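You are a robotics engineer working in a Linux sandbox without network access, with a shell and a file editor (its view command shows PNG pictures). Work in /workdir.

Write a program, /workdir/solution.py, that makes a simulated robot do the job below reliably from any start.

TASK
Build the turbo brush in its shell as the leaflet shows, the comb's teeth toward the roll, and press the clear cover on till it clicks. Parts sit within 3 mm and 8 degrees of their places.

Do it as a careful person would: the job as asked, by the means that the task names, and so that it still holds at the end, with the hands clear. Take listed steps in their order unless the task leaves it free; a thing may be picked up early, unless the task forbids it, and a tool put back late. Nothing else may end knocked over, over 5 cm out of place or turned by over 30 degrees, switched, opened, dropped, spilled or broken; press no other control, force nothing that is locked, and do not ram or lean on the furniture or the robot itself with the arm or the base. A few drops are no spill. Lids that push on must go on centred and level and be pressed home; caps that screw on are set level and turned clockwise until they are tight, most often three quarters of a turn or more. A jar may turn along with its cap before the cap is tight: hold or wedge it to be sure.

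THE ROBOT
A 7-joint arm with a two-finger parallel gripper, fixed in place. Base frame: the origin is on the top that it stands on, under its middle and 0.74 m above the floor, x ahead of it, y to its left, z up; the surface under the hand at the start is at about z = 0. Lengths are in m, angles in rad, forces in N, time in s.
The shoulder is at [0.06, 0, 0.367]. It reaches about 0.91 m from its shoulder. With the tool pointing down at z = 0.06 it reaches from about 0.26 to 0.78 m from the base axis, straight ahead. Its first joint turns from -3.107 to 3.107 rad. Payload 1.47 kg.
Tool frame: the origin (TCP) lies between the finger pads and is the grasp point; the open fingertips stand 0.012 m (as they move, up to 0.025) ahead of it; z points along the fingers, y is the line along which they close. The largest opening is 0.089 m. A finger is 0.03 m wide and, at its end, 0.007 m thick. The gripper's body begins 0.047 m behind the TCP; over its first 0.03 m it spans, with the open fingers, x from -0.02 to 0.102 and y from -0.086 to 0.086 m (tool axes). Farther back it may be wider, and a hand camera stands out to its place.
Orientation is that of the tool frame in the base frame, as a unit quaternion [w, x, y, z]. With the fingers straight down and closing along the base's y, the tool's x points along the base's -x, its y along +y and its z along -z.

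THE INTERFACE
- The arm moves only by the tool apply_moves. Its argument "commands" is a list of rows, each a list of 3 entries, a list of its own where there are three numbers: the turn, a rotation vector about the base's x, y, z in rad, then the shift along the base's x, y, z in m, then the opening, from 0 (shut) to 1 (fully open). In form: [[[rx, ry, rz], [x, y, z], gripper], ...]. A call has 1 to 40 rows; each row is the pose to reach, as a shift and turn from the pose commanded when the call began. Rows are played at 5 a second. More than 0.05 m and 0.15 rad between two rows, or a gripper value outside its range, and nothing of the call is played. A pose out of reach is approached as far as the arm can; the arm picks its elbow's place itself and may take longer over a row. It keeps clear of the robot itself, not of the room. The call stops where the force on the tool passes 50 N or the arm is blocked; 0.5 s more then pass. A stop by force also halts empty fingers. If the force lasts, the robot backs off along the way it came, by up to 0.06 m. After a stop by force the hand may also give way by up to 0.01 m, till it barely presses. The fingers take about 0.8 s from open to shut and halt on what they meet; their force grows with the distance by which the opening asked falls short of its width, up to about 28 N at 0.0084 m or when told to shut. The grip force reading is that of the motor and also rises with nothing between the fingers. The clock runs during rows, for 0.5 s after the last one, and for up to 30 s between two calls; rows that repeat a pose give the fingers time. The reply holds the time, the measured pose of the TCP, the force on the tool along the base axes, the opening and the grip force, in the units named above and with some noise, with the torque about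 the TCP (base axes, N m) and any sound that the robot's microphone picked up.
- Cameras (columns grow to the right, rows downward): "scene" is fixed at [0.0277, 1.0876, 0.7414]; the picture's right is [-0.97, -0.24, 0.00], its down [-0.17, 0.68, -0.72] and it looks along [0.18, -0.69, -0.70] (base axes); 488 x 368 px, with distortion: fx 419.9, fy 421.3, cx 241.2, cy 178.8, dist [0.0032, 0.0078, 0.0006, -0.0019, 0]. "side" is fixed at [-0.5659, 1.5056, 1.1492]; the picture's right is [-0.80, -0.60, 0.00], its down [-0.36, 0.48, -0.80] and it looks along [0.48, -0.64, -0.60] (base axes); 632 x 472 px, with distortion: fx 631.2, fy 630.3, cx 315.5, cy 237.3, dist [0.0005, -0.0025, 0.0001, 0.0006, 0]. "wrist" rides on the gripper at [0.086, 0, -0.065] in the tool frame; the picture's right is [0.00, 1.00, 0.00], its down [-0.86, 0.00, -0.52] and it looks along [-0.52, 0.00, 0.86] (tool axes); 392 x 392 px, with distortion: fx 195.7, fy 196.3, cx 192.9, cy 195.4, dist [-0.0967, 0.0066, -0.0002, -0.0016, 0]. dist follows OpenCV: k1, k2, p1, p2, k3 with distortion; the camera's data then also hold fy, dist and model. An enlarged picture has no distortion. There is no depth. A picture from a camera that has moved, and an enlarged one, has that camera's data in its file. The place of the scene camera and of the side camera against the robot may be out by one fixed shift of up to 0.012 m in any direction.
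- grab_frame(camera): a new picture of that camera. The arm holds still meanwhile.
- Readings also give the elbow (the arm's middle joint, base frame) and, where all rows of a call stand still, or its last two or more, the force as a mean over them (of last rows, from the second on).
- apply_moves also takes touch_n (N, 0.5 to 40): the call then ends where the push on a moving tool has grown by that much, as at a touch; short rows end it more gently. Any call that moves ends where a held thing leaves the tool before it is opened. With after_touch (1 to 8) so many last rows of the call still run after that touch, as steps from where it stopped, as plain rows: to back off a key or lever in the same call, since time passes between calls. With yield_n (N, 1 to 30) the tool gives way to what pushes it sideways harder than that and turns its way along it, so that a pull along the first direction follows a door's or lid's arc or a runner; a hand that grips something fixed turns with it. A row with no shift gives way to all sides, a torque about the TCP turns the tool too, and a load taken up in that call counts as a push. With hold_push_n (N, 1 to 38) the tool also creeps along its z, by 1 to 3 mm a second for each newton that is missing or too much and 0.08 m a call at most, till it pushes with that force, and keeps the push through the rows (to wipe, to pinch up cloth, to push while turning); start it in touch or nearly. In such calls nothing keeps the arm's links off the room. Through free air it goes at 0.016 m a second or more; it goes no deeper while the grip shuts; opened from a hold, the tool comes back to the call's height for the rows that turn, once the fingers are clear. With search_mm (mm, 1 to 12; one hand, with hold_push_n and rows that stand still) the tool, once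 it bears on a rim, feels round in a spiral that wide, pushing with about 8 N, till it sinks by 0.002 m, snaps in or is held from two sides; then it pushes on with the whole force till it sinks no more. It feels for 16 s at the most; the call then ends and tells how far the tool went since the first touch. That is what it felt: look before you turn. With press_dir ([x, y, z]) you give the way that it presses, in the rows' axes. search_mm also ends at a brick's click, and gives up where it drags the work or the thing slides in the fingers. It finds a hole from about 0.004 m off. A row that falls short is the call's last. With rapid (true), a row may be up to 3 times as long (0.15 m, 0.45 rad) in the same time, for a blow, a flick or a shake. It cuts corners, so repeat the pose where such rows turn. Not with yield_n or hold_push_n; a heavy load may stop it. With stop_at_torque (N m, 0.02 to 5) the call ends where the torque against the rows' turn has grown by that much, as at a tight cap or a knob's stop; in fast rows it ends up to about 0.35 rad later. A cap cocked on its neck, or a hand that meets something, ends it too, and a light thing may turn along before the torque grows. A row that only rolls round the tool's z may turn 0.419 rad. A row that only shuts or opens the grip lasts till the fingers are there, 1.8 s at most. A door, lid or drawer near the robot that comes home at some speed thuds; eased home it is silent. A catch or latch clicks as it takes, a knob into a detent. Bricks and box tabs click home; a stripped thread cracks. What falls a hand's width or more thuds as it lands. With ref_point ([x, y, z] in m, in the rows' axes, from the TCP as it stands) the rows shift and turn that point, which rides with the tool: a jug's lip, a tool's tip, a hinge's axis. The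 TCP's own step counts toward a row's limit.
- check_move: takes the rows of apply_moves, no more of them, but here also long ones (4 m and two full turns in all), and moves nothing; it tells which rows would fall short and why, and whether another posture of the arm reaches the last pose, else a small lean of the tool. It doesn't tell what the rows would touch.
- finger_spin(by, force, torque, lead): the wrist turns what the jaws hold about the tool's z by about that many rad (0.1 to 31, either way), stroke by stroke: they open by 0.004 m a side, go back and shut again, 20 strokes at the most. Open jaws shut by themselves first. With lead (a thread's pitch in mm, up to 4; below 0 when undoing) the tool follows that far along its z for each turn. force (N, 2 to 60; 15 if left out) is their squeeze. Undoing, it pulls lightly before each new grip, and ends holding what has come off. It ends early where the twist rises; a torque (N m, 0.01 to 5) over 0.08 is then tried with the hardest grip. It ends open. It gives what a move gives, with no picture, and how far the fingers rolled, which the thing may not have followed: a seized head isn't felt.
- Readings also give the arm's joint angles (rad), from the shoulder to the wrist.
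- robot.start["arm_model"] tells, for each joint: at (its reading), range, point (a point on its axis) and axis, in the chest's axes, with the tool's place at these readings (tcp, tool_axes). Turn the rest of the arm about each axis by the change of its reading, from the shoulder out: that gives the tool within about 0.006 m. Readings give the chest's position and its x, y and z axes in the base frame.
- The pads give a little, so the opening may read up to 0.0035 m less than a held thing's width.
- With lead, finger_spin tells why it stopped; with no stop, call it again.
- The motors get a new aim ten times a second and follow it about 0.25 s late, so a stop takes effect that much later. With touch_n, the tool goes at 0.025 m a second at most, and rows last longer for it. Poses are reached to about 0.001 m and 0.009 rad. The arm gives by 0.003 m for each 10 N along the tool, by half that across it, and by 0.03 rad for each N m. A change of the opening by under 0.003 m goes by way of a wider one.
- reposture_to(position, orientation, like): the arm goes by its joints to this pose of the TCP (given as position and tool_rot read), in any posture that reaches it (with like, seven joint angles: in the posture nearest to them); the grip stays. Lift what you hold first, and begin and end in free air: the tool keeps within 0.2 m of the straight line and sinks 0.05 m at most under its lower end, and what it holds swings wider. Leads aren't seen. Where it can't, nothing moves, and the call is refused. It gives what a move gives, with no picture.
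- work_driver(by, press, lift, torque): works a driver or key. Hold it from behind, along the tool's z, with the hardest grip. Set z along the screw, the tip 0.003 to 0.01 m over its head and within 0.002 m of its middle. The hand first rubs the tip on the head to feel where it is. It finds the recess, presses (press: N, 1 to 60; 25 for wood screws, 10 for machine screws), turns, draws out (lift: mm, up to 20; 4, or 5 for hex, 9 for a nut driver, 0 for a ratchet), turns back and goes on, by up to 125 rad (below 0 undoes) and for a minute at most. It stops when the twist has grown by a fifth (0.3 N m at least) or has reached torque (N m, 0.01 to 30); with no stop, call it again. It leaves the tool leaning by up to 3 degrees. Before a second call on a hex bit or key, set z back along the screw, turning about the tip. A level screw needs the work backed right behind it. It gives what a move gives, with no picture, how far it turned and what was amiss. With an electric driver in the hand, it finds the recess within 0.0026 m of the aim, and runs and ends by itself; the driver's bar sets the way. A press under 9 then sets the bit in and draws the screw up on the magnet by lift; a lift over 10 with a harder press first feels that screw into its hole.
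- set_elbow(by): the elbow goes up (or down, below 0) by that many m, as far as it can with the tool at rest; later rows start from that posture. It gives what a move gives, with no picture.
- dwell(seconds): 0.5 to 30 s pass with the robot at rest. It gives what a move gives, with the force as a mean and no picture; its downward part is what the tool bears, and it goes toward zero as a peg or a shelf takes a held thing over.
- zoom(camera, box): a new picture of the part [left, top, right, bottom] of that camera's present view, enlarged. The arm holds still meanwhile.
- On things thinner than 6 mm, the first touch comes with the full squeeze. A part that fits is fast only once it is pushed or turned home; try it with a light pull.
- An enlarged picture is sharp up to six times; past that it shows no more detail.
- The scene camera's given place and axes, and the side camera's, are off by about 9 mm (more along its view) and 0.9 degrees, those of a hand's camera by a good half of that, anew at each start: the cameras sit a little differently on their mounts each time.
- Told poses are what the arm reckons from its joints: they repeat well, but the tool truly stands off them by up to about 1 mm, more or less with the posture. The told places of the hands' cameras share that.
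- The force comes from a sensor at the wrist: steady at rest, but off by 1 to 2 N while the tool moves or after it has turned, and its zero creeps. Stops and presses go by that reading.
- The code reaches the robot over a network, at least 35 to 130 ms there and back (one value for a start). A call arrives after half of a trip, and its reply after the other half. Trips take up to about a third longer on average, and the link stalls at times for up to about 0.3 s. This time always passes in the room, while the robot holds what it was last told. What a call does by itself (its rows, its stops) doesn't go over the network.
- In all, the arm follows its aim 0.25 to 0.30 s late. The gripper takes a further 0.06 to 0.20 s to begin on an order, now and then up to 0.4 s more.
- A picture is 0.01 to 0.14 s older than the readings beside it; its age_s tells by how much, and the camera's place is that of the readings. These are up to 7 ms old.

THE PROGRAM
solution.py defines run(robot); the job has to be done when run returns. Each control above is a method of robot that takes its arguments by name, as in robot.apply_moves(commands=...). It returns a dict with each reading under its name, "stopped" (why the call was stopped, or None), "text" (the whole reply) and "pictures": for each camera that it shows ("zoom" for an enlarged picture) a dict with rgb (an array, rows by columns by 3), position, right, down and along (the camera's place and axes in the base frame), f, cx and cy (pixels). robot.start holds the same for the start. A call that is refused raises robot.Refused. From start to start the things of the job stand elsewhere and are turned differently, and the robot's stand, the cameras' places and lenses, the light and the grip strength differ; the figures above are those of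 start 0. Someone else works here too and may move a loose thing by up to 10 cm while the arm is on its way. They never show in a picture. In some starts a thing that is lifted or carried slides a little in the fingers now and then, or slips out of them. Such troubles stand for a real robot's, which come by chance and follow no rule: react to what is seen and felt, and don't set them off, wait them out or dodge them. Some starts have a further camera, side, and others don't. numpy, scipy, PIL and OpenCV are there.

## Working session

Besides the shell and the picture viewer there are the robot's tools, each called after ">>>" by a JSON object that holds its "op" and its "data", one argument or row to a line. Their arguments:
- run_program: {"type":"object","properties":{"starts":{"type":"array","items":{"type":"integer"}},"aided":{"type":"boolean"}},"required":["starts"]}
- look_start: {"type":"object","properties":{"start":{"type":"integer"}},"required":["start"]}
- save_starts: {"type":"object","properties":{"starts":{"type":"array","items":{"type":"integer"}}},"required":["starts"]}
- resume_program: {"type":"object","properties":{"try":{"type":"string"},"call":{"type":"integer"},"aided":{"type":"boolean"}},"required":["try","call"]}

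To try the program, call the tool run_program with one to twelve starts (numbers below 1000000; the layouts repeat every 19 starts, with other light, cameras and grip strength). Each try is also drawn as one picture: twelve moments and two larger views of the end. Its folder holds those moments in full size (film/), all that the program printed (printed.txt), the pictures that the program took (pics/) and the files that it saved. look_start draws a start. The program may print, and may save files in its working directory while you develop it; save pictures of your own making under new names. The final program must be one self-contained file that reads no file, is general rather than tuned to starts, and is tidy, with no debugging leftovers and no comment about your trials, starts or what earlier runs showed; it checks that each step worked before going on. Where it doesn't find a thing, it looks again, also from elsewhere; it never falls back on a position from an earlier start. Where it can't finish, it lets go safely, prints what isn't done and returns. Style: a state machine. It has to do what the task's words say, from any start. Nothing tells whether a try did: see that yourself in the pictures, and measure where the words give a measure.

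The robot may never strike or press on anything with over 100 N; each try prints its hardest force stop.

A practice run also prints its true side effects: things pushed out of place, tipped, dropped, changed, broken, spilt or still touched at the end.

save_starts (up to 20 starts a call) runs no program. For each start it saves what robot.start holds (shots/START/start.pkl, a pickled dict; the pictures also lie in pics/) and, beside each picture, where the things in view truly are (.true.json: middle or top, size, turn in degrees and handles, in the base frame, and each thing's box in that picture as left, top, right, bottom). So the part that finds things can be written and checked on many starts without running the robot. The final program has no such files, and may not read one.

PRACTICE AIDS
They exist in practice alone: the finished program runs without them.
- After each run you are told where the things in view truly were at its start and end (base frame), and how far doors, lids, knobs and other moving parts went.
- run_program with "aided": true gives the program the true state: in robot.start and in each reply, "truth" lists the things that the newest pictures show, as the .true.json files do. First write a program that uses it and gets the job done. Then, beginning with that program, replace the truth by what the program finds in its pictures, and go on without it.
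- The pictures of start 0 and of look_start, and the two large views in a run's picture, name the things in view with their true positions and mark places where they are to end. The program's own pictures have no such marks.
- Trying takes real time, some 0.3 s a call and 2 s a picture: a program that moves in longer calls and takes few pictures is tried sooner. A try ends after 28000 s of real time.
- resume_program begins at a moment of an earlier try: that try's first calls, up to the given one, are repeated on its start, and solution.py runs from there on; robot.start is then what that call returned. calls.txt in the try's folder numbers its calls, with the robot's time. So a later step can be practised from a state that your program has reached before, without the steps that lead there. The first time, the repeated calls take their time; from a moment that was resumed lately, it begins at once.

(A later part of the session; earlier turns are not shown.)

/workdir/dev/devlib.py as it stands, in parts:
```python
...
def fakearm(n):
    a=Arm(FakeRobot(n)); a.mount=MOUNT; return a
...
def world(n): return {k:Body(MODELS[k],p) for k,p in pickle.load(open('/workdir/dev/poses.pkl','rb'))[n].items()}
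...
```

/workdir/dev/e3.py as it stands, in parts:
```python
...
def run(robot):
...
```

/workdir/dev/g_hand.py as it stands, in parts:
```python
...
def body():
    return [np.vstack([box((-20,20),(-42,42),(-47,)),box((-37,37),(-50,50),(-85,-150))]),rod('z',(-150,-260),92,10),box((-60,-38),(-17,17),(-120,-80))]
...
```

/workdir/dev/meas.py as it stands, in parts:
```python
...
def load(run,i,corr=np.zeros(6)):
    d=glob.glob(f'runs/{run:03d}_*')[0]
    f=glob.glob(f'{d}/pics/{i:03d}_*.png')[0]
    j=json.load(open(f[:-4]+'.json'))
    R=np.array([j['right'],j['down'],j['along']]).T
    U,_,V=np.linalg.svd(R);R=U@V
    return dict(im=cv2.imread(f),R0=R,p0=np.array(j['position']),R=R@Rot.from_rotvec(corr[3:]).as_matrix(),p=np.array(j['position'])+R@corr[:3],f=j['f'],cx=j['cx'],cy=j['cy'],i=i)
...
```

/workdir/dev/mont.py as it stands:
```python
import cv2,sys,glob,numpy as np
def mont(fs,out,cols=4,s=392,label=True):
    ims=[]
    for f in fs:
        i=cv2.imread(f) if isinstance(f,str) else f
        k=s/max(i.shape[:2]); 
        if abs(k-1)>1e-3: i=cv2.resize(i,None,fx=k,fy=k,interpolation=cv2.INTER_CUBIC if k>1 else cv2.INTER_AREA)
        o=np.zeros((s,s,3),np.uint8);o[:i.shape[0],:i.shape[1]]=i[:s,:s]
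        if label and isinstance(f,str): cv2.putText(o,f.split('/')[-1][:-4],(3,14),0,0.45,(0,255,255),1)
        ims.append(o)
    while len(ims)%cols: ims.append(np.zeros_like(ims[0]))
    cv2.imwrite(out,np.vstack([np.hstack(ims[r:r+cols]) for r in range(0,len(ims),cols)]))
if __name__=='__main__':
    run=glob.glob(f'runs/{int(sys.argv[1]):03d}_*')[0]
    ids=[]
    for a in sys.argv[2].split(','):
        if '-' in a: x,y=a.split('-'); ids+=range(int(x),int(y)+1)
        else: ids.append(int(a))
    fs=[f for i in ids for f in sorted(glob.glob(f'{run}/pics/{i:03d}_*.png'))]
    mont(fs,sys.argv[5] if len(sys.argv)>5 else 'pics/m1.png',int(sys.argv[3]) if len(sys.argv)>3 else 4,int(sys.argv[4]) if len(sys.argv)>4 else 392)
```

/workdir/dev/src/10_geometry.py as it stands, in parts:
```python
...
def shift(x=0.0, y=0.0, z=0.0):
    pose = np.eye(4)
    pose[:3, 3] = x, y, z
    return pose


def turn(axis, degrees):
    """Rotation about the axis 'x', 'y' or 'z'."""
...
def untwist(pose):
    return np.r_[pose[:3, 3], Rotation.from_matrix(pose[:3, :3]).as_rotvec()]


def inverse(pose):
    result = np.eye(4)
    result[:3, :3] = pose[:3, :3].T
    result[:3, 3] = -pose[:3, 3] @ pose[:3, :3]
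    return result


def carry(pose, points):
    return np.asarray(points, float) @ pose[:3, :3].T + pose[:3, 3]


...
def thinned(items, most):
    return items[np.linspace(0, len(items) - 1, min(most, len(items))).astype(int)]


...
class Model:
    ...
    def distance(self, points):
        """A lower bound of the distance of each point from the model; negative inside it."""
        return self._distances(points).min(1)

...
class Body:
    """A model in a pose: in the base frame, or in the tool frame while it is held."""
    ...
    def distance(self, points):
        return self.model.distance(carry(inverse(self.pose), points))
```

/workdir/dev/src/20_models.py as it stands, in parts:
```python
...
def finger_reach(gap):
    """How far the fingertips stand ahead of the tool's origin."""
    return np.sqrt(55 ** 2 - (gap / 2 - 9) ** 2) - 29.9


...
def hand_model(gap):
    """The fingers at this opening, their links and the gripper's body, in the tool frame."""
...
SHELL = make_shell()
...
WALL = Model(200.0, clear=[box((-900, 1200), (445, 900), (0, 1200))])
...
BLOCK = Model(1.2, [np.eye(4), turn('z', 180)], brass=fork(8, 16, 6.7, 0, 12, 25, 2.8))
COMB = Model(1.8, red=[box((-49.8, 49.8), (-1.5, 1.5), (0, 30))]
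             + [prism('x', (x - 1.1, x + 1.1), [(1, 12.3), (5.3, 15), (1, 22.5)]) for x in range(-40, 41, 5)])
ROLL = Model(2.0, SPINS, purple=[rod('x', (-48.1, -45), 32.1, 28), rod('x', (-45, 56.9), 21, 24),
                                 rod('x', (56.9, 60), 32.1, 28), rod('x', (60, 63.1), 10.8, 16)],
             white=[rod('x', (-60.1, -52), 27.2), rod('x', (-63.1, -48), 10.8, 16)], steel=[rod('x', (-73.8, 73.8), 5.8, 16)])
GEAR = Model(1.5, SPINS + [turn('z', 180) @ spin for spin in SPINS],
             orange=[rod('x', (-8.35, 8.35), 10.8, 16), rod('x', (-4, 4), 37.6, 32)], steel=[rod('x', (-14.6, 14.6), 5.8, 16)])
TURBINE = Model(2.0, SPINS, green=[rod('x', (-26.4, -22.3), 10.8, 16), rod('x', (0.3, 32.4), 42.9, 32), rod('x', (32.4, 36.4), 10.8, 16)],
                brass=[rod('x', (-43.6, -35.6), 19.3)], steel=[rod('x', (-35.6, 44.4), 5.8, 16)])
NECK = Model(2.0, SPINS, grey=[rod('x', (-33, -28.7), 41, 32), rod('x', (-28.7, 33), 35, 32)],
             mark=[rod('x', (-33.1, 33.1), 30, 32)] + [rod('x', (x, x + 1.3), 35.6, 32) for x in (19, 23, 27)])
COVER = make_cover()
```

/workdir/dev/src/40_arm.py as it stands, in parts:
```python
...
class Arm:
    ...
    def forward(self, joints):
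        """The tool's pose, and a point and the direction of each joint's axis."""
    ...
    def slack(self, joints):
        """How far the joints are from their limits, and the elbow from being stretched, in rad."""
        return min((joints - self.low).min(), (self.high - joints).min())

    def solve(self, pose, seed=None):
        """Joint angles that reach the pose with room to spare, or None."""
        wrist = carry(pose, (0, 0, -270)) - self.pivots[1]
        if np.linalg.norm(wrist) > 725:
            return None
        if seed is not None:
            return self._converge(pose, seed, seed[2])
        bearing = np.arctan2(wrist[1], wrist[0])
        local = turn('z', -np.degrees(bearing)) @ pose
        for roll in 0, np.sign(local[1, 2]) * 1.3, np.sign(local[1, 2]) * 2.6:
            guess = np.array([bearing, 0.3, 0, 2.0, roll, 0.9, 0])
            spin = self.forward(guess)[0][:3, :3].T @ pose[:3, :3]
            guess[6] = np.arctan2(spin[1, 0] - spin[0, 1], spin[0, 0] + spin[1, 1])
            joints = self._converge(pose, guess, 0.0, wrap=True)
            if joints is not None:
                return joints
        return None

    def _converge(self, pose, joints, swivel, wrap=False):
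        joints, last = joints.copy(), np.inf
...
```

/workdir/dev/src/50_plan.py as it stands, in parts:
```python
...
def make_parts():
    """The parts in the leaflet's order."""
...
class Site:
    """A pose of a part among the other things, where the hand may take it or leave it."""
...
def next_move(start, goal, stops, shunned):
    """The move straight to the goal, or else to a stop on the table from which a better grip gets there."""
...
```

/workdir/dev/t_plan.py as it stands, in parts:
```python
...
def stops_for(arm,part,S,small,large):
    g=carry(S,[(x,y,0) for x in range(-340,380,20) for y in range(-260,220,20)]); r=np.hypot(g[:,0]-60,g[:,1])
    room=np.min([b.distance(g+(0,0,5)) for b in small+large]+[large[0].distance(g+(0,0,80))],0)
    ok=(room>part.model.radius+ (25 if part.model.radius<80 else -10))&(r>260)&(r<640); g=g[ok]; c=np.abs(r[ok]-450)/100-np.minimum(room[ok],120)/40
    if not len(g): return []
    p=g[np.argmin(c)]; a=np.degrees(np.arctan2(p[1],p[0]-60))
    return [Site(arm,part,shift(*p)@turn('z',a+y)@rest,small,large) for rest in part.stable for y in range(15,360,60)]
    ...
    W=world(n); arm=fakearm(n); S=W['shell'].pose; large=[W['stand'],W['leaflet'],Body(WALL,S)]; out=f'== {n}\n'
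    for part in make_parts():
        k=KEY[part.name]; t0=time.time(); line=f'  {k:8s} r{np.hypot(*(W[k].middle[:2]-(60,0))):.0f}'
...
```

```bash
cd /workdir/dev; export OMP_NUM_THREADS=1 OPENBLAS_NUM_THREADS=1; cat > p1.py <<'E'
from t_plan import *
import cProfile,pstats
n=10; W=world(n); arm=fakearm(n); S=W['shell'].pose; large=[W['stand'],W['leaflet'],Body(WALL,S)]
part=make_parts()[0]; k='block1'
small=[b for j,b in W.items() if j not in (k,'stand','leaflet')]
def f():
    a=Site(arm,part,W[k].pose,small,large); g=Site(arm,part,S@part.seat,small,large)
    m=next_move(a,g,stops_for(arm,part,S,small,large),[]); print(m.cost,len(a.stances),len(g.stances),len(a.cloud),len(g.cloud))
cProfile.run('f()','/tmp/prof'); pstats.Stats('/tmp/prof').sort_stats('cumtime').print_stats(14)
print(len(hand_model(8).all_planes),len(hand_model(8).cloud),len(SHELL.all_planes),len(SHELL.cloud))
E
timeout 300 python p1.py 2>&1 | cut -c1-150 | tail -30
```

```text
0.7500944120634381 553 132 20153 25178
Wed Dec 23 08:22:53 2026    /tmp/prof

         2456855 function calls (2454296 primitive calls) in 8.865 seconds

   Ordered by: cumulative time
   List reduced from 204 to 14 due to restriction <14>

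   ncalls  tottime  percall  cumtime  percall filename:lineno(function)
        1    0.000    0.000    8.867    8.867 {built-in method builtins.exec}
        1    0.000    0.000    8.867    8.867 <string>:1(<module>)
        1    0.000    0.000    8.866    8.866 /workdir/dev/p1.py:6(f)
        1    0.000    0.000    8.854    8.854 /workdir/dev/src/50_plan.py:163(next_move)
        1    0.007    0.007    8.854    8.854 /workdir/dev/src/50_plan.py:148(best_move)
      688    0.017    0.000    8.826    0.013 /workdir/dev/src/50_plan.py:94(stance)
     1243    0.039    0.000    8.791    0.007 /workdir/dev/src/50_plan.py:107(_try)
     5125    1.733    0.000    6.310    0.001 /workdir/dev/src/50_plan.py:81(clearance)
    53880    0.040    0.000    2.753    0.000 /workdir/dev/src/10_geometry.py:167(distance)
      561    0.012    0.000    2.488    0.004 /workdir/dev/src/50_plan.py:135(_hover)
    53900    0.951    0.000    2.379    0.000 /workdir/dev/src/10_geometry.py:163(_distances)
9443/6884    0.009    0.000    1.923    0.000 {built-in method builtins.all}
     2268    0.010    0.000    1.819    0.001 /workdir/dev/src/50_plan.py:140(<genexpr>)
    48234    0.051    0.000    1.715    0.000 /workdir/dev/src/10_geometry.py:223(distance)


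90 976 354 6138
```

```bash
cd /workdir/dev; export OMP_NUM_THREADS=1 OPENBLAS_NUM_THREADS=1; cat > src/50_plan.py <<'E'


# ---------------------------------------------------------------------------------------------
# The parts, and the ways to grip and move them
# ---------------------------------------------------------------------------------------------

CARRY_HEIGHT = 85.0
STEEPEST_LEAN = 56.0

Grip = collections.namedtuple('Grip', 'pose width cost')
Grip.__doc__ = "The tool's pose in a part's frame, the part's width there, and how poor a hold that is."
Stance = collections.namedtuple('Stance', 'cost place tool opening empty loaded')
Stance.__doc__ = """How the hand stands at a part: the part's and the tool's pose, the fingers' opening, and the
(pose, joints) above it from which the empty hand and the loaded hand come in."""
Move = collections.namedtuple('Move', 'cost grip pick site')


def grips(point, closing, width, depth, leans=range(-50, 51, 10), cost=0.0):
    """Grips that close along a part's axis on a point of it, best with the fingertips depth beyond it."""
    base = shift(*point) @ turn('z', 90 * (closing == 'x'))
    return [Grip(base @ turn('y', 180 + lean) @ turn('z', flip) @ shift(aside, 0, deep - finger_reach(width)), width,
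                 cost + (aside / 13) ** 2 + 1.5 * abs(1 - deep / depth))
            for lean, flip, aside, deep in itertools.product(leans, (0, 180), (0, 6, -6, 11, -11), (2.5, 4, 5, 7, 10))
            if deep < 1.5 * depth]


class Part:
    """A part of the brush and, once it has been seen, its body.

    seat is its pose in the shell's frame; it is let go as much as release above it. rests are the
    ways in which it may lie about; the first few, as many as steady, will do to put it down."""

    def __init__(self, name, model, seat, rests, steady, holds, release=0.0):
        self.name, self.model, self.seat, self.rests, self.release = name, model, seat, rests, release
        self.stable = [shift(z=-carry(rest, model.corners)[:, 2].min()) @ rest for rest in rests[:steady]]
        self.grips = holds
        self.body = None


def make_parts():
    """The parts in the leaflet's order."""
    def tilts(*angles):
        return [turn('y', angle) for angle in angles]

    around = range(-180, 180, 15)
    block = [grip for closing, width, cost in (('x', 8, 0.0), ('y', 16, 0.3)) for height in (22, 12.5, 4)
             for grip in grips((0, 0, height), closing, width, 5, around, cost)]
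    block_rests = tilts(0, 90) + [turn('x', 90), turn('x', 180)]
    return [
        Part('first bearing block', BLOCK, shift(-67.3, -46, 13), block_rests, 2, block),
        Part('second bearing block', BLOCK, shift(67.3, -46, 13), block_rests, 2, block),
        Part('comb', COMB, shift(0, -69, 13), [np.eye(4), turn('x', 90), turn('x', -80)], 0,
             [grip for x in (0, -18, 18, -32, 32) for grip in grips((x, 0, 26.7), 'y', 3, 4, cost=abs(x) / 25)]),
        Part('brush roll', ROLL, shift(0, -46, 28), tilts(0), 1,
             [grip for x in (0, -25, 30) for grip in grips((x, 0, 0), 'y', 32, 7, cost=abs(x) / 25)], release=7.5),
        Part('gear', GEAR, shift(-56.25, -16, 35.7), tilts(0, 30, 56, 90), 1,
             grips((0, 0, 14), 'x', 8, 5, [0]) + grips((0, 0, 0), 'y', 37.6, 7, cost=1.0)),
        Part('turbine', TURBINE, shift(-16.35, 11, 35.7), tilts(0, -17, 60, -60), 1, grips((16.3, 0, 0), 'y', 42.9, 7)),
        Part('hose neck', NECK, shift(0, 72.6, 35.5) @ turn('z', 90), tilts(2.8, 90, -90), 1,
             grips((0, 0, 0), 'y', 35, 7) + grips((0, 0, 13), 'x', 66, 5, [0], cost=1.5)),
        Part('cover', COVER, shift(0, -14, 21), tilts(0), 1,
             grips((0, -4, 52), 'x', 13.6, 5) + grips((0, -3.4, 52), 'y', 41, 5, cost=1.0))]


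def is_clear(points, bodies, margin):
    return all(body.distance(points).min() > margin for body in bodies)


def hand_points(tool, gap):
    hand = hand_model(round(gap))
    return carry(tool, np.vstack([hand.corners, thinned(hand.cloud, 300)]))


def lean_cost(cosines):
    """What it costs to lean the tool so far from straight down."""
    leans = np.degrees(np.arccos(np.clip(cosines, -1, 1)))
    return np.where(leans < STEEPEST_LEAN, (leans / 40) ** 2, np.inf)


class Site:
    """A pose of a part among the other things, where the hand may take it or leave it."""

    def __init__(self, arm, part, pose, small, large):
        self.arm, self.part, self.pose, self.small, self.large = arm, part, pose, small, large
        middle = carry(pose, part.model.centre)
        self.beside = [body for body in small if body.distance(middle[None])[0] < part.model.radius + 30]
        cloud = np.vstack([carry(body.pose, body.model.cloud) for body in small])
        away = np.linalg.norm(cloud - middle, axis=1) - part.model.radius
        self.cloud = np.vstack([cloud[away < 30], cloud[(away >= 30) & (away < 200)][::7]])
        self.own = thinned(part.model.cloud, 1000)
        self.places = pose @ part.model.alike
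        self.downs = -self.places[:, 2, :3]
        self.least_costs = lean_cost((np.array([grip.pose[:3, 2] for grip in part.grips]) @ self.downs.T).max(1))
        self.stances, self.out_of_reach = {}, set()

    def clearance(self, tool, gap):
        """How near the hand comes to the table and the small things, up to 5 mm."""
        hand = hand_model(round(gap))
        corners = carry(tool, hand.corners)
        least = min([5.0, corners[:, 2].min()] + [body.distance(corners[hand.corners[:, 2] > 0]).min() for body in self.beside])
        if least < 0:
            return least
        near = carry(inverse(tool), self.cloud[self.cloud @ tool[:3, 2] < tool[:3, 3] @ tool[:3, 2] + finger_reach(gap) + 5])
        back = np.maximum(-near[:, 2], 0)
        near = near[(np.abs(near[:, 1]) < gap / 2 + 20 + back) & (np.abs(near[:, 0]) < np.where(back < 40, 21, 110))]
        return hand.distance(near).min(initial=least)

    def stance(self, grip, margin=0.4):
        """The best stance for this grip that clears everything by the margin, or None."""
        key = grip.pose.tobytes(), margin
        if key not in self.stances:
            costs, best = lean_cost(self.downs @ grip.pose[:3, 2]), None
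            for index in np.argsort(costs):
                bound = best.cost - 0.05 if best else np.inf
                if costs[index] < bound:
                    best = self._try(grip, self.places[index], costs[index], bound, margin) or best
            self.stances[key] = best
        return self.stances[key]

    def _try(self, grip, place, cost, bound, margin):
        tool = place @ grip.pose
        posture = (np.round(tool[:3, :3], 2) + 0).tobytes(), (np.round(tool[:3, 3] / 20) + 0).tobytes()
        if posture in self.out_of_reach:
            return None
        shut = self.clearance(tool, grip.width)
        if shut < margin or hand_model(round(grip.width + 2)).distance(carry(inverse(grip.pose), self.own)).min() < margin - 0.4:
            return None
        rooms = {play: min(shut, self.clearance(tool, grip.width + 2 * play)) for play in (5.5, 3.5, 2)}
        play = max(rooms, key=lambda play: min(play, 1.5 * rooms[play]) + play / 100)
        opening = grip.width + 2 * play
        room = min(rooms[play], *(self.clearance(shift(z=up) @ tool, grip.width) for up in (6, 14)))
        cost += 0.5 * max(0, 3 - room) + 0.1 * (5.5 - play)
        if room < margin or cost >= bound:
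            return None
        joints = self.arm.solve(tool) if is_clear(hand_points(tool, opening), self.large, 5) else None
        empty = joints is not None and self._hover(tool, joints, opening, np.empty((0, 3)))
        loaded = empty and self._hover(tool, joints, grip.width, carry(inverse(grip.pose), thinned(self.own, 150)))
        if not loaded:
            self.out_of_reach.add(posture)
            return None
        cost += 2 * max(0, 0.35 - min(self.arm.slack(angles) for angles in (joints, empty[1], loaded[1])))
        return Stance(cost, place, tool, opening, empty, loaded) if cost < bound else None

    def _hover(self, tool, joints, gap, load):
        """A pose at carrying height with a free way down to the tool's, and its joint angles.

        The empty hand comes in along its fingers; the last stretch of a load is straight down."""
        points = np.vstack([hand_points(np.eye(4), gap), load])
        start = shift(z=25) @ tool if len(load) else tool
        rise = max(CARRY_HEIGHT - carry(start, points)[:, 2].min(), 0 if len(load) else 45)
        for back in [np.array([0, 0, 1.0])] * bool(len(load)) + [tool[:3, 2] / tool[2, 2]]:
            way = [shift(*part * rise * back) @ start for part in (0.1, 0.25, 0.5, 1)]
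            if all(is_clear(carry(pose, points), self.large, 5) and self.clearance(pose, gap) > 0.4
                   and (not len(load) or is_clear(carry(pose, load), self.beside, 2)) for pose in way):
                there = self.arm.solve(way[-1], joints)
                if there is not None:
                    return way[-1], there
        return None


def best_move(start, end, bound=np.inf, shunned=()):
    """A cheap way under bound to take a part from one site to another in one grip, or None."""
    part, best = start.part, None
    least = np.array([grip.cost for grip in part.grips]) + start.least_costs + end.least_costs
    for index in np.argsort(least):
        grip = part.grips[index]
        if least[index] >= bound:
            break
        pick = start.stance(grip)
        if pick and least[index] + pick.cost - start.least_costs[index] < bound and not any(
                np.abs(untwist(inverse(tool) @ pick.tool) / (12, 12, 2, 0.1, 0.1, 0.1)).max() < 1 for tool in shunned):
            place = end.stance(grip)
            if place and grip.cost + pick.cost + place.cost < bound:
                best = Move(grip.cost + pick.cost + place.cost, grip, pick, end)
                bound = 0.9 * best.cost - 0.1
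    return best


def next_move(start, goal, stops, shunned):
    """The move straight to the goal, or else to a stop on the table from which a better grip gets there."""
    best = best_move(start, goal, shunned=shunned)
    bound = best.cost - 3.0 if best else np.inf
    fallback = None
    for stop in stops if bound > 0 else ():
        first = best_move(start, stop, bound, shunned)
        second = first and best_move(stop, goal, bound - first.cost)
        if second:
            best, bound = first, first.cost + second.cost - 0.3
        elif first and abs(stop.pose[2, 2] - start.pose[2, 2]) > 0.5 and (not fallback or first.cost < fallback.cost):
            fallback = first
    return best or fallback
E
sed -i 's/g=Site(arm,part,S@part.seat,small,large)/g=Site(arm,part,shift(z=part.release)@S@part.seat,small,large)/' t_plan.py
python - <<'E'
import pickle,numpy as np
P=pickle.load(open('poses.pkl','rb'))
for n in range(19):
    S=P[n]['shell']; b=np.linalg.inv(S)[:2,3]; print(n,np.abs(P[n]['stand']-np.eye(4)).max().round(2),'base in shell',b.round(0),'wall dist',round(445-b[1]),end=' | ')
E
(timeout 500 python t_plan.py 10 0 12 > /tmp/a.txt 2>&1 & timeout 500 python t_plan.py 16 5 11 > /tmp/b.txt 2>&1; wait); cat /tmp/a.txt /tmp/b.txt
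```

```text
0 0.0 base in shell [ 495. -258.] wall dist 703 | 1 0.0 base in shell [ 495. -258.] wall dist 703 | 2 0.0 base in shell [-505. -258.] wall dist 703 | 3 0.0 base in shell [-555. -208.] wall dist 653 | 4 0.0 base in shell [ 494. -257.] wall dist 702 | 5 0.0 base in shell [-106. -257.] wall dist 702 | 6 0.0 base in shell [-105. -258.] wall dist 703 | 7 0.0 base in shell [ 495. -258.] wall dist 703 | 8 0.0 base in shell [ 495. -259.] wall dist 704 | 9 0.0 base in shell [-505. -208.] wall dist 653 | 10 0.0 base in shell [ 395. -258.] wall dist 703 | 11 0.0 base in shell [-505. -158.] wall dist 603 | 12 0.0 base in shell [-204. -259.] wall dist 704 | 13 0.0 base in shell [-505. -258.] wall dist 703 | 14 0.0 base in shell [ 395. -258.] wall dist 703 | 15 0.0 base in shell [-205. -257.] wall dist 702 | 16 0.0 base in shell [ 495. -257.] wall dist 702 | 17 0.0 base in shell [-105. -258.] wall dist 703 | 18 0.0 base in shell [-505. -106.] wall dist 551 | == 10
  block1   r319 | w8 g0.0 [lean 0 c0.0 op5.5 q5 0.0] -> seat [lean 0 c0.1 op5.5 q5 0.0] 0.2s
  block2   r252 | w8 g0.0 [lean 2 c0.4 op5.5 q5 0.1] -> seat [lean 0 c0.1 op5.5 q5 0.0] 0.7s
  comb     r247 | w3 g0.0 [lean 0 c0.4 op5.5 q5 -0.0] -> seat [lean 0 c0.1 op5.5 q5 0.0] 0.4s
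  roll     r580 | w32 g0.6 [lean 3 c0.0 op5.5 q5 -0.1] -> seat [lean 40 c1.4 op3.5 q5 0.5] 8.7s
  gear     r688 | w8 g0.0 [lean 2 c0.0 op5.5 q5 0.0] -> seat [lean 0 c0.3 op5.5 q5 0.0] 0.1s
  turbine  r609 | w43 g0.0 [lean 4 c0.0 op5.5 q5 -0.1] -> seat [lean 10 c0.1 op5.5 q5 -0.5] 0.2s
  neck     r565 | w35 g0.6 [lean 3 c0.0 op5.5 q5 -0.1] -> seat [lean 0 c0.2 op5.5 q5 0.0] 0.8s
  cover    r350 | w14 g0.0 [lean 0 c0.1 op5.5 q5 -0.0] -> seat [lean 0 c0.0 op5.5 q5 0.0] 0.1s
== 0
  block1   r354 | w8 g0.0 [lean 0 c0.0 op5.5 q5 -0.0] -> seat [lean 0 c0.1 op5.5 q5 0.0] 0.1s
  block2   r270 NONE pick 56 place 0 1.4s
  comb     r331 | w3 g0.0 [lean 1 c0.0 op5.5 q5 -0.0] -> seat [lean 0 c0.0 op5.5 q5 0.0] 0.0s
  roll     r699 | w32 g0.6 [lean 4 c0.0 op5.5 q5 0.1] -> seat [lean 40 c1.4 op3.5 q5 0.6] 5.0s
  gear     r791 | w38 g1.0 [lean 23 c0.3 op5.5 q5 -0.4] -> STOP [lean 10 c0.1 op5.5 q5 0.2] | w8 g0.0 [lean 0 c0.0 op5.5 q5 0.0] -> seat [lean 0 c0.3 op5.5 q5 0.0] 5.9s
  turbine  r719 | w43 g0.0 [lean 4 c0.0 op5.5 q5 0.1] -> seat [lean 10 c0.1 op5.5 q5 -0.3] 0.2s
  neck     r513 | w35 g0.6 [lean 4 c0.0 op5.5 q5 0.1] -> seat [lean 0 c0.2 op5.5 q5 0.0] 0.7s
  cover    r443 | w14 g0.0 [lean 1 c0.0 op5.5 q5 -0.0] -> seat [lean 0 c0.0 op5.5 q5 0.0] 0.1s
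== 12
  block1   r153 NONE pick 0 place 0 0.7s
  block2   r474 | w8 g0.0 [lean 0 c0.0 op5.5 q5 0.0] -> seat [lean 0 c0.1 op5.5 q5 -0.0] 0.1s
  comb     r490 | w3 g0.0 [lean 9 c0.0 op5.5 q5 0.1] -> seat [lean 10 c0.3 op5.5 q5 0.2] 0.2s
  roll     r160 | w32 g0.0 [lean 19 c0.7 op5.5 q5 0.2] -> seat [lean 40 c2.5 op2.0 q5 -0.4] 28.5s
  gear     r335 | w8 g0.0 [lean 3 c0.0 op5.5 q5 0.1] -> seat [lean 0 c0.8 op5.5 q5 -0.0] 0.7s
  turbine  r235 | w43 g0.0 [lean 23 c0.3 op5.5 q5 0.3] -> seat [lean 14 c0.2 op5.5 q5 0.6] 0.5s
  neck     r419 | w35 g0.6 [lean 8 c0.0 op5.5 q5 0.2] -> seat [lean 0 c0.2 op5.5 q5 0.0] 0.4s
  cover    r532 | w14 g0.0 [lean 0 c0.0 op5.5 q5 0.0] -> seat [lean 0 c0.3 op5.5 q5 0.0] 0.2s
== 16
  block1   r348 | w8 g0.0 [lean 1 c0.0 op5.5 q5 -0.0] -> seat [lean 0 c0.1 op5.5 q5 0.0] 0.2s
  block2   r618 | w8 g0.0 [lean 0 c0.0 op5.5 q5 0.0] -> seat [lean 0 c0.1 op5.5 q5 0.0] 0.1s
  comb     r324 | w3 g0.0 [lean 1 c0.0 op5.5 q5 -0.0] -> seat [lean 0 c0.0 op5.5 q5 0.0] 0.1s
  roll     r717 | w32 g0.6 [lean 1 c0.0 op5.5 q5 0.0] -> seat [lean 40 c1.4 op3.5 q5 0.5] 6.7s
  gear     r798 | w38 g1.0 [lean 22 c0.3 op5.5 q5 0.2] -> STOP [lean 20 c0.2 op5.5 q5 -0.1] | w8 g0.0 [lean 0 c0.0 op5.5 q5 0.0] -> seat [lean 0 c0.3 op5.5 q5 0.0] 7.0s
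  turbine  r732 | w43 g0.0 [lean 2 c0.0 op5.5 q5 0.0] -> seat [lean 10 c0.1 op5.5 q5 -0.4] 0.2s
  neck     r584 | w35 g0.6 [lean 3 c0.0 op5.5 q5 0.1] -> seat [lean 0 c0.2 op5.5 q5 0.0] 0.5s
  cover    r417 | w14 g0.0 [lean 0 c0.0 op5.5 q5 -0.0] -> seat [lean 0 c0.0 op5.5 q5 0.0] 0.1s
== 5
  block1   r308 | w8 g0.7 [lean 15 c0.1 op5.5 q5 0.1] -> seat [lean 15 c1.2 op5.5 q5 -0.1] 6.7s
  block2   r362 | w8 g0.0 [lean 1 c0.0 op5.5 q5 0.0] -> seat [lean 0 c0.6 op5.5 q5 -0.0] 0.6s
  comb     r345 | w3 g1.3 [lean 20 c0.3 op5.5 q5 0.3] -> seat [lean 20 c0.6 op5.5 q5 0.3] 3.0s
  roll     r178 | w32 g0.6 [lean 16 c0.6 op5.5 q5 0.2] -> seat [lean 40 c1.4 op3.5 q5 -0.2] 17.1s
  gear     r351 | w8 g0.3 [lean 2 c0.0 op5.5 q5 0.1] -> seat [lean 10 c0.8 op5.5 q5 -0.1] 0.8s
  turbine  r251 | w43 g0.0 [lean 16 c0.2 op5.5 q5 0.1] -> seat [lean 0 c0.9 op5.5 q5 -0.0] 3.2s
  neck     r444 | w35 g0.6 [lean 5 c0.0 op5.5 q5 -0.1] -> seat [lean 0 c0.4 op5.5 q5 -0.0] 0.9s
  cover    r476 | w14 g0.0 [lean 9 c0.1 op5.5 q5 0.3] -> seat [lean 10 c0.5 op5.5 q5 -0.1] 0.3s
== 11
  block1   r806 | w16 g0.3 [lean 31 c0.6 op5.5 q5 0.6] -> STOP [lean 30 c0.6 op5.5 q5 -0.6] | w8 g0.0 [lean 0 c0.0 op5.5 q5 -0.0] -> seat [lean 0 c0.1 op5.5 q5 -0.0] 2.2s
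  block2   r700 | w8 g0.0 [lean 1 c0.0 op5.5 q5 0.0] -> seat [lean 0 c0.1 op5.5 q5 -0.0] 0.1s
  comb     r652 | w3 g0.0 [lean 0 c0.0 op5.5 q5 -0.0] -> seat [lean 0 c0.0 op5.5 q5 -0.0] 0.0s
  roll     r272 | w32 g0.6 [lean 14 c0.1 op5.5 q5 -0.4] -> seat [lean 40 c1.4 op3.5 q5 -0.6] 14.2s
  gear     r365 | w8 g0.0 [lean 2 c0.0 op5.5 q5 0.0] -> seat [lean 0 c0.3 op5.5 q5 -0.0] 0.1s
  turbine  r321 | w43 g0.0 [lean 2 c0.0 op5.5 q5 0.1] -> seat [lean 10 c0.1 op5.5 q5 0.4] 0.1s
  neck     r592 | w35 g0.6 [lean 5 c0.0 op5.5 q5 -0.1] -> seat [lean 0 c0.2 op5.5 q5 -0.0] 0.5s
  cover    r773 | w41 g1.2 [lean 11 c0.1 op5.5 q5 -0.1] -> seat [lean 10 c0.1 op5.5 q5 -0.2] 0.2s
```

```bash
cd /workdir/dev; export OMP_NUM_THREADS=1 OPENBLAS_NUM_THREADS=1; cat > p1.py <<'E'
from t_plan import *
def why(site,g):
    costs=lean_cost(site.downs@g.pose[:3,2]); out=[]
    for i in np.argsort(costs):
        if costs[i]==np.inf: continue
        tool=site.places[i]@g.pose; sh=site.clearance(tool,g.width); own=hand_model(round(g.width+2)).distance(carry(inverse(g.pose),site.own)).min()
        op=site.clearance(tool,g.width+4); up=min(site.clearance(shift(z=u)@tool,g.width) for u in (6,14))
        if min(sh,op,up)<0.4: out.append('tight'); continue
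        if own<0: out.append('own'); continue
        if not is_clear(hand_points(tool,g.width+4),site.large,5): out.append('large'); continue
        j=site.arm.solve(tool)
        if j is None: out.append('ik'); continue
        if not site._hover(tool,j,g.width+4,np.empty((0,3))): out.append('empty'); continue
        if not site._hover(tool,j,g.width,carry(inverse(g.pose),thinned(site.own,150))): out.append('loaded'); continue
        out.append('ok')
    return tuple(out)
for n,k,pi in ((0,'block2',1),(12,'block1',0)):
    W=world(n); arm=fakearm(n); S=W['shell'].pose; large=[W['stand'],W['leaflet'],Body(WALL,S)]
    part=make_parts()[pi]; small=[b for j,b in W.items() if j not in (k,'stand','leaflet')]
    a=Site(arm,part,W[k].pose,small,large); g=Site(arm,part,S@part.seat,small,large); print(W[k].pose)
    C=collections.Counter((gr.width,why(a,gr),why(g,gr) if 'ok' in why(a,gr) else None) for i,gr in enumerate(part.grips) if a.least_costs[i]+g.least_costs[i]<1e9)
    print(C)
E
timeout 500 python p1.py
```

```text
[[ -0.     1.    -0.09 273.7 ]
 [ -0.    -0.09  -1.   179.62]
 [ -1.    -0.     0.     4.23]
 [  0.     0.     0.     1.  ]]
Counter({(16, ('tight',), None): 240})
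[[   0.99   -0.13    0.03  130.65]
 [   0.13    0.99   -0.01 -135.55]
 [  -0.03    0.01    1.      0.1 ]
 [   0.      0.      0.      1.  ]]
Counter({(8, ('tight', 'tight'), None): 412, (16, ('tight', 'tight'), None): 398, (16, ('large', 'large'), None): 302, (8, ('large', 'large'), None): 232, (8, ('large', 'ik'), None): 96, (16, ('large', 'tight'), None): 94, (8, ('large', 'loaded'), None): 66, (16, ('large', 'ik'), None): 46, (8, ('large', 'tight'), None): 12, (8, ('large', 'ok'), ('tight', 'tight')): 12, (8, ('large', 'empty'), None): 10})
```

```bash
cd /workdir/dev; export OMP_NUM_THREADS=1 OPENBLAS_NUM_THREADS=1; python - <<'E'
s=open('src/50_plan.py').read()
s=s.replace("(0, 6, -6, 11, -11), (2.5, 4, 5, 7, 10))","(0, 6, -6, 11, -11, 13.5, -13.5), (2.5, 4, 5, 7, 10))")
s=s.replace("""        if room < margin or cost >= bound:
            return None
        joints = self.arm.solve(tool) if is_clear(hand_points(tool, opening), self.large, 5) else None
        empty = joints is not None and self._hover(tool, joints, opening, np.empty((0, 3)))
        loaded = empty and self._hover(tool, joints, grip.width, carry(inverse(grip.pose), thinned(self.own, 150)))
        if not loaded:
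            self.out_of_reach.add(posture)
            return None
""","""        if room < margin or cost >= bound or not is_clear(hand_points(tool, opening), self.large, 5):
            return None
        joints = self.arm.solve(tool)
        if joints is None:
            self.out_of_reach.add(posture)
            return None
        empty = self._hover(tool, joints, opening, np.empty((0, 3)))
        loaded = empty and self._hover(tool, joints, grip.width, carry(inverse(grip.pose), thinned(self.own, 150)))
        if not loaded:
            return None
""")
s=s.replace("""    bound = best.cost - 3.0 if best else np.inf
    fallback = None
    for stop in stops if bound > 0 else ():
""","""    if best and best.cost < 6:
        return best
    bound, fallback = best.cost - 1 if best else np.inf, None
    for stop in stops:
""")
open('src/50_plan.py','w').write(s)
E
(timeout 570 python t_plan.py 0 12 1 2 3 4 6 7 8 > /tmp/a.txt 2>&1 & timeout 570 python t_plan.py 9 13 14 15 17 18 > /tmp/b.txt 2>&1; wait); cat /tmp/a.txt /tmp/b.txt | awk '/==/{print;next} /NONE|STOP|c[1-9]\.|g[1-9]/{print}' | sed 's/lean /L/g; s/op5.5 //g' | grep -v "roll.*c1.4"
```

```text
== 0
  block2   r270 NONE pick 88 place 0 2.0s
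  roll     r699 | w32 g0.4 [L4 c0.0 q5 0.1] -> seat [L40 c1.8 op3.5 q5 0.6] 9.9s
  gear     r791 | w38 g2.7 [L32 c0.7 q5 -0.7] -> seat [L22 c1.8 op2.0 q5 0.5] 7.7s
== 12
  block1   r153 | w8 g0.7 [L31 c0.6 q5 0.1] -> STOP [L30 c0.6 q5 0.5] | w8 g1.0 [L15 c0.1 q5 -0.6] -> seat [L15 c0.5 q5 -0.3] 27.5s
  roll     r160 | w32 g0.0 [L19 c0.7 q5 0.2] -> seat [L40 c2.5 op2.0 q5 -0.4] 38.2s
== 1
  block1   r253 | w8 g0.0 [L1 c1.3 op2.0 q5 -0.1] -> seat [L0 c0.1 q5 0.0] 4.4s
  block2   r446 NONE pick 74 place 0 1.8s
  gear     r801 | w38 g1.2 [L23 c0.3 q5 -0.3] -> STOP [L10 c0.1 q5 0.1] | w8 g0.0 [L0 c0.0 q5 -0.0] -> seat [L0 c0.3 q5 0.0] 10.4s
== 2
  block1   r750 | w8 g1.4 [L30 c0.6 q5 -0.6] -> seat [L30 c0.6 q5 -0.5] 4.6s
  cover    r785 | w41 g1.0 [L21 c0.3 q5 -0.2] -> seat [L20 c0.3 q5 -0.8] 0.4s
== 3
  cover    r829 | w41 g1.0 [L31 c0.6 q5 -0.5] -> seat [L30 c0.6 q5 -1.6] 0.4s
== 4
  block1   r167 | w16 g1.8 [L17 c0.5 q5 -0.0] -> seat [L15 c0.8 q5 -0.1] 4.5s
  roll     r652 | w32 g0.4 [L0 c0.0 q5 -0.0] -> seat [L40 c1.8 op3.5 q5 0.5] 12.4s
== 6
  block1   r303 | w8 g0.7 [L15 c0.1 q5 0.0] -> seat [L15 c1.2 q5 -0.1] 12.0s
  comb     r320 | w3 g1.3 [L10 c0.3 q5 0.1] -> seat [L10 c0.7 q5 0.2] 4.5s
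== 7
== 8
  gear     r808 | w38 g1.0 [L23 c0.3 q5 0.1] -> STOP [L20 c0.2 q5 -0.1] | w8 g0.0 [L0 c0.0 q5 -0.0] -> seat [L0 c0.3 q5 0.0] 8.6s
== 9
  cover    r836 | w14 g0.0 [L41 c1.0 q5 -1.0] -> seat [L40 c1.0 q5 1.1] 0.3s
== 13
  cover    r768 | w41 g1.2 [L11 c0.1 q5 -0.1] -> seat [L10 c0.1 q5 -0.2] 0.1s
== 14
== 15
  block1   r438 | w8 g1.0 [L15 c0.1 q5 -0.4] -> seat [L15 c0.5 q5 -0.3] 6.1s
  roll     r140 | w32 g0.0 [L22 c0.8 q5 -0.0] -> seat [L40 c2.5 op2.0 q5 -0.4] 43.9s
== 17
  block1   r340 | w8 g0.7 [L15 c0.1 q5 -0.4] -> seat [L15 c1.2 q5 -0.1] 10.8s
  comb     r374 | w3 g1.3 [L11 c0.1 q5 0.2] -> seat [L10 c0.7 q5 0.2] 3.4s
== 18
  block1   r619 NONE pick 26 place 0 0.4s
```

```bash
cd /workdir/dev; export OMP_NUM_THREADS=1 OPENBLAS_NUM_THREADS=1; python - <<'E'
s=open('p1.py').read()
s=s[:s.index('for n,k,pi')]+'''
for n,k,pi in ((0,'block2',1),(1,'block2',1),(18,'block1',0)):
    W=world(n); arm=fakearm(n); S=W['shell'].pose; large=[W['stand'],W['leaflet'],Body(WALL,S)]
    part=make_parts()[pi]; small=[b for j,b in W.items() if j not in (k,'stand','leaflet')]
    a=Site(arm,part,W[k].pose,small,large); g=Site(arm,part,S@part.seat,small,large); print(W[k].pose)
    C=collections.Counter((gr.width,why(a,gr),why(g,gr)) for i,gr in enumerate(part.grips) if a.least_costs[i]+g.least_costs[i]<1e9)
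    print(C)
    for i,gr in enumerate(part.grips):
        if a.least_costs[i]+g.least_costs[i]<1e9:
            t=W[k].pose@gr.pose; c=a.clearance(t,gr.width)
            if c>-0.5: print('  ',untwist(gr.pose)[:3],round(c,2),round(a.clearance(t,gr.width+4),2),[round(g.clearance(p@gr.pose,gr.width+4),1) for p in g.places])
'''
open('p1.py','w').write(s)
E
timeout 500 python p1.py | head -70
```

```text
[[ -0.     1.    -0.09 273.7 ]
 [ -0.    -0.09  -1.   179.62]
 [ -1.    -0.     0.     4.23]
 [  0.     0.     0.     1.  ]]
Counter({(16, ('tight',), ('tight', 'tight')): 254, (16, ('tight',), ('ok', 'ok')): 56, (16, ('tight',), ('tight', 'ok')): 8, (16, ('empty',), ('tight', 'tight')): 6, (16, ('tight',), ('ok', 'tight')): 6, (16, ('tight',), ('empty', 'tight')): 6})
   [-25.52   0.    28.43] 1.07 1.07 [np.float64(-0.3), np.float64(-3.6)]
   [-24.46   0.    27.37] 0.01 0.0 [np.float64(-1.3), np.float64(-1.0)]
   [-25.52   0.    18.93] 1.05 1.05 [np.float64(-6.9), np.float64(-7.0)]
   [-24.46   0.    17.87] -0.01 -0.02 [np.float64(-8.0), np.float64(-8.1)]
   [-25.52   0.    10.43] 1.03 1.03 [np.float64(-15.4), np.float64(-15.5)]
   [-24.46   0.     9.37] -0.03 -0.03 [np.float64(-16.5), np.float64(-16.6)]
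[[ -0.     0.76  -0.65 513.57]
 [ -0.02  -0.65  -0.76  35.  ]
 [ -1.     0.01   0.02   3.89]
 [  0.     0.     0.     1.  ]]
Counter({(16, ('tight',), ('tight', 'tight')): 254, (16, ('tight',), ('ok', 'ok')): 50, (16, ('tight',), ('tight', 'ok')): 12, (16, ('tight',), ('ok', 'tight')): 8, (16, ('ok',), ('tight', 'tight')): 6, (16, ('tight',), ('ik', 'ok')): 6})
   [-25.52   0.    28.43] 0.85 0.83 [np.float64(-0.3), np.float64(-3.6)]
   [-24.46   0.    27.37] -0.22 -0.25 [np.float64(-1.3), np.float64(-1.0)]
   [-25.52   0.    18.93] 0.7 0.68 [np.float64(-7.0), np.float64(-6.8)]
   [-24.46   0.    17.87] -0.37 -0.4 [np.float64(-8.0), np.float64(-7.9)]
   [-25.52   0.    10.43] 0.57 0.54 [np.float64(-15.5), np.float64(-15.3)]
[[ -0.38  -0.    -0.92 686.69]
 [ -0.92  -0.04   0.38  66.27]
 [ -0.04   1.     0.01   8.43]
 [  0.     0.     0.     1.  ]]
Counter({(8, ('tight',), ('tight', 'tight')): 282, (8, ('tight',), ('ok', 'ok')): 28, (8, ('ok',), ('tight', 'tight')): 26})
   [ 0.   20.06 33.58] -0.09 -0.27 [np.float64(-0.8), np.float64(-0.8)]
   [-0.   25.37 28.27] -0.02 -1.48 [np.float64(-0.8), np.float64(-0.8)]
   [-0.   24.3  27.21] -0.02 -1.48 [np.float64(-1.4), np.float64(-1.4)]
   [-0.   23.6  26.51] -0.02 -1.48 [np.float64(-1.9), np.float64(-1.9)]
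   [-0.   22.18 25.09] -0.02 -1.48 [np.float64(-0.9), np.float64(-0.7)]
   [ 0.   20.06 24.08] -0.23 -0.42 [np.float64(-1.9), np.float64(-1.7)]
   [ 0.   23.6  20.54] 1.26 0.53 [np.float64(-5.4), np.float64(-5.2)]
   [ 0.   22.54 19.48] 1.26 0.53 [np.float64(-6.5), np.float64(-6.3)]
   [-0.   21.83 18.77] 1.26 0.53 [np.float64(-7.2), np.float64(-7.0)]
   [-0.   20.42 17.36] 0.02 -0.16 [np.float64(-8.6), np.float64(-8.4)]
   [-0.   25.37 18.77] 2.99 2.99 [np.float64(-7.2), np.float64(-7.0)]
   [-0.   24.3  17.71] 2.99 2.99 [np.float64(-8.3), np.float64(-8.1)]
   [-0.   23.6  17.01] 2.99 2.99 [np.float64(-9.0), np.float64(-8.8)]
   [-0.   22.18 15.59] 1.76 1.58 [np.float64(-10.4), np.float64(-10.2)]
   [ 0.   20.06 15.58] -0.36 -0.54 [np.float64(-10.4), np.float64(-10.2)]
   [ 0.   23.6  12.04] 3.12 2.94 [np.float64(-13.9), np.float64(-13.7)]
   [ 0.   22.54 10.98] 2.04 1.86 [np.float64(-15.0), np.float64(-14.8)]
   [-0.   21.83 10.27] 1.33 1.14 [np.float64(-15.7), np.float64(-15.5)]
   [-0.   20.42  8.86] -0.11 -0.29 [np.float64(-17.1), np.float64(-16.9)]
   [-0.   25.37 10.27] 4.3 3.96 [np.float64(-15.7), np.float64(-15.5)]
   [-0.   24.3   9.21] 2.8 2.65 [np.float64(-16.8), np.float64(-16.6)]
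   [-0.   23.6   8.51] 1.8 1.65 [np.float64(-17.5), np.float64(-17.3)]
   [-0.   22.18  7.09] -0.02 -0.35 [np.float64(-18.9), np.float64(-18.7)]
```

```bash
cd /workdir/dev; export OMP_NUM_THREADS=1 OPENBLAS_NUM_THREADS=1; python - <<'E'
s=open('src/50_plan.py').read()
s=s.replace("""    block = [grip for closing, width, cost in (('x', 8, 0.0), ('y', 16, 0.3)) for height in (22, 12.5, 4)
             for grip in grips((0, 0, height), closing, width, 5, around, cost)]""","""    block = [grip for closing, width in (('x', 8), ('y', 16)) for height in (24, 21.5, 12.5, 4)
             for grip in grips((0, 0, height), closing, width, 5, around, 0.3 * (closing == 'y') + 0.5 * (height == 24))]""")
open('src/50_plan.py','w').write(s)
s=open('p1.py').read()
s=s[:s.index('    for i,gr in enumerate(part.grips):\n')]+'''    for i,gr in enumerate(part.grips):
        if a.least_costs[i]+g.least_costs[i]<1e9 and why(a,gr)==('empty',):
            t=W[k].pose@gr.pose; j=arm.solve(t); print(j)
            for d in (10,30,60,120): print(d,arm.solve(t@shift(z=-d),j),a.clearance(t@shift(z=-d),20),[b.distance(hand_points(t@shift(z=-d),20)).min().round() for b in large])
            break
'''
open('p1.py','w').write(s)
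E
timeout 500 python p1.py | head -70
```

```text
[[ -0.     1.    -0.09 273.7 ]
 [ -0.    -0.09  -1.   179.62]
 [ -1.    -0.     0.     4.23]
 [  0.     0.     0.     1.  ]]
Counter({(16, ('tight',), ('tight', 'tight')): 288, (16, ('tight',), ('ok', 'ok')): 112, (16, ('tight',), ('ok', 'tight')): 14, (16, ('tight',), ('tight', 'ok')): 10, (16, ('tight',), ('empty', 'tight')): 10, (16, ('empty',), ('tight', 'tight')): 8, (16, ('tight',), ('empty', 'ok')): 6})
[0.12 0.46 0.   2.8  1.9  0.81 2.99]
10 [ 0.1   0.42 -0.    2.82  1.86  0.81  3.01] 5.0 [np.float64(53.0), np.float64(169.0), np.float64(383.0)]
30 None 5.0 [np.float64(52.0), np.float64(179.0), np.float64(384.0)]
60 None 5.0 [np.float64(54.0), np.float64(193.0), np.float64(386.0)]
120 None 5.0 [np.float64(51.0), np.float64(221.0), np.float64(390.0)]
[[ -0.     0.76  -0.65 513.57]
 [ -0.02  -0.65  -0.76  35.  ]
 [ -1.     0.01   0.02   3.89]
 [  0.     0.     0.     1.  ]]
Counter({(16, ('tight',), ('tight', 'tight')): 288, (16, ('tight',), ('ok', 'ok')): 102, (16, ('tight',), ('tight', 'ok')): 24, (16, ('tight',), ('ik', 'ok')): 16, (16, ('tight',), ('ok', 'tight')): 10, (16, ('ok',), ('tight', 'tight')): 8})
[[ -0.38  -0.    -0.92 686.69]
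 [ -0.92  -0.04   0.38  66.27]
 [ -0.04   1.     0.01   8.43]
 [  0.     0.     0.     1.  ]]
Counter({(8, ('tight',), ('tight', 'tight')): 354, (8, ('tight',), ('ok', 'ok')): 68, (8, ('ok',), ('tight', 'tight')): 26})
```

```bash
cd /workdir/dev; export OMP_NUM_THREADS=1 OPENBLAS_NUM_THREADS=1; python - <<'E'
s=open('src/40_arm.py').read()
s=s.replace('''        """How far the joints are from their limits, and the elbow from being stretched, in rad."""''','''        """How far the joints are from their limits, in rad."""''')
s=s.replace("""            joints = self._converge(pose, guess, 0.0, wrap=True)
            if joints is not None:
                return joints
        return None
""","""            joints = self._converge(pose, guess, 0.0, wrap=True)
            if joints is not None:
                mirrored = joints * [1, 1, 1, 1, 1, -1, 1] - np.pi * np.sign(joints) * [0, 0, 0, 0, 1, 0, 1]
                return max(joints, mirrored, key=lambda angles: min(self.slack(angles), 0.4) - 0.02 * abs(angles[4]))
        return None
""")
open('src/40_arm.py','w').write(s)
E
cat > p2.py <<'E'
from devlib import *
arm=fakearm(0); print(arm.axes,arm.pivots,arm.rest,arm.rest_tool,sep='\n')
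j=np.array([0.12,0.46,0,2.8,1.9,0.81,2.99]); m=j*[1,1,1,1,1,-1,1]-np.pi*np.sign(j)*[0,0,0,0,1,0,1]
print(untwist(inverse(arm.forward(j)[0])@arm.forward(m)[0]))
E
python p2.py; sed -i 's/for part in make_parts():/for part in make_parts()[:int(__import__("os").environ.get("K",8))]:/' t_plan.py; (K=2 timeout 570 python t_plan.py 0 12  > /tmp/a.txt 2>&1 & K=2 timeout 570 python t_plan.py 1 18 > /tmp/b.txt 2>&1; wait); cat /tmp/a.txt /tmp/b.txt | sed 's/lean /L/g; s/op5.5 //g'
```

```text
[[ 0.    0.    1.  ]
 [-0.42  0.91  0.  ]
 [-0.03 -0.01  1.  ]
 [-0.5   0.87 -0.  ]
 [ 0.75  0.43 -0.49]
 [-0.5   0.87  0.  ]
 [ 0.    0.   -1.  ]]
[[ 60.1   0.3 367.1]
 [ 60.1   0.3 367.1]
 [ 50.6  -4.  660. ]
 [ 96.1  22.2 661.8]
 [387.3 190.  560.1]
 [387.3 190.  560.1]
 [453.2 227.9 463.1]]
[ 0.43 -0.04  0.09  2.12  0.    1.05 -2.62]
[[ -1.   -0.    0.  453.2]
 [ -0.    1.    0.  227.9]
 [ -0.    0.   -1.  313.3]
 [  0.    0.    0.    1. ]]
[150.24  22.96   0.    -0.    -0.    -0.  ]
== 0
  block1   r354 | w8 g0.0 [L0 c0.0 q5 -0.0] -> seat [L0 c0.3 q5 0.0] 0.4s
  block2   r270 NONE pick 128 place 0 3.7s
== 12
  block1   r153 | w8 g0.7 [L31 c0.6 q5 0.1] -> STOP [L30 c0.6 q5 0.5] | w8 g0.7 [L15 c0.1 q5 -0.6] -> seat [L15 c0.9 q5 2.9] 38.3s
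  block2   r474 | w8 g0.0 [L0 c0.0 q5 0.0] -> seat [L0 c0.3 q5 -0.0] 0.2s
== 1
  block1   r253 | w8 g0.0 [L1 c1.3 op2.0 q5 -0.1] -> seat [L0 c0.3 q5 0.0] 10.9s
  block2   r446 NONE pick 90 place 0 1.9s
== 18
  block1   r619 NONE pick 26 place 0 0.4s
  block2   r585 | w8 g0.0 [L1 c0.0 q5 0.0] -> seat [L0 c0.3 q5 -0.0] 0.1s
```

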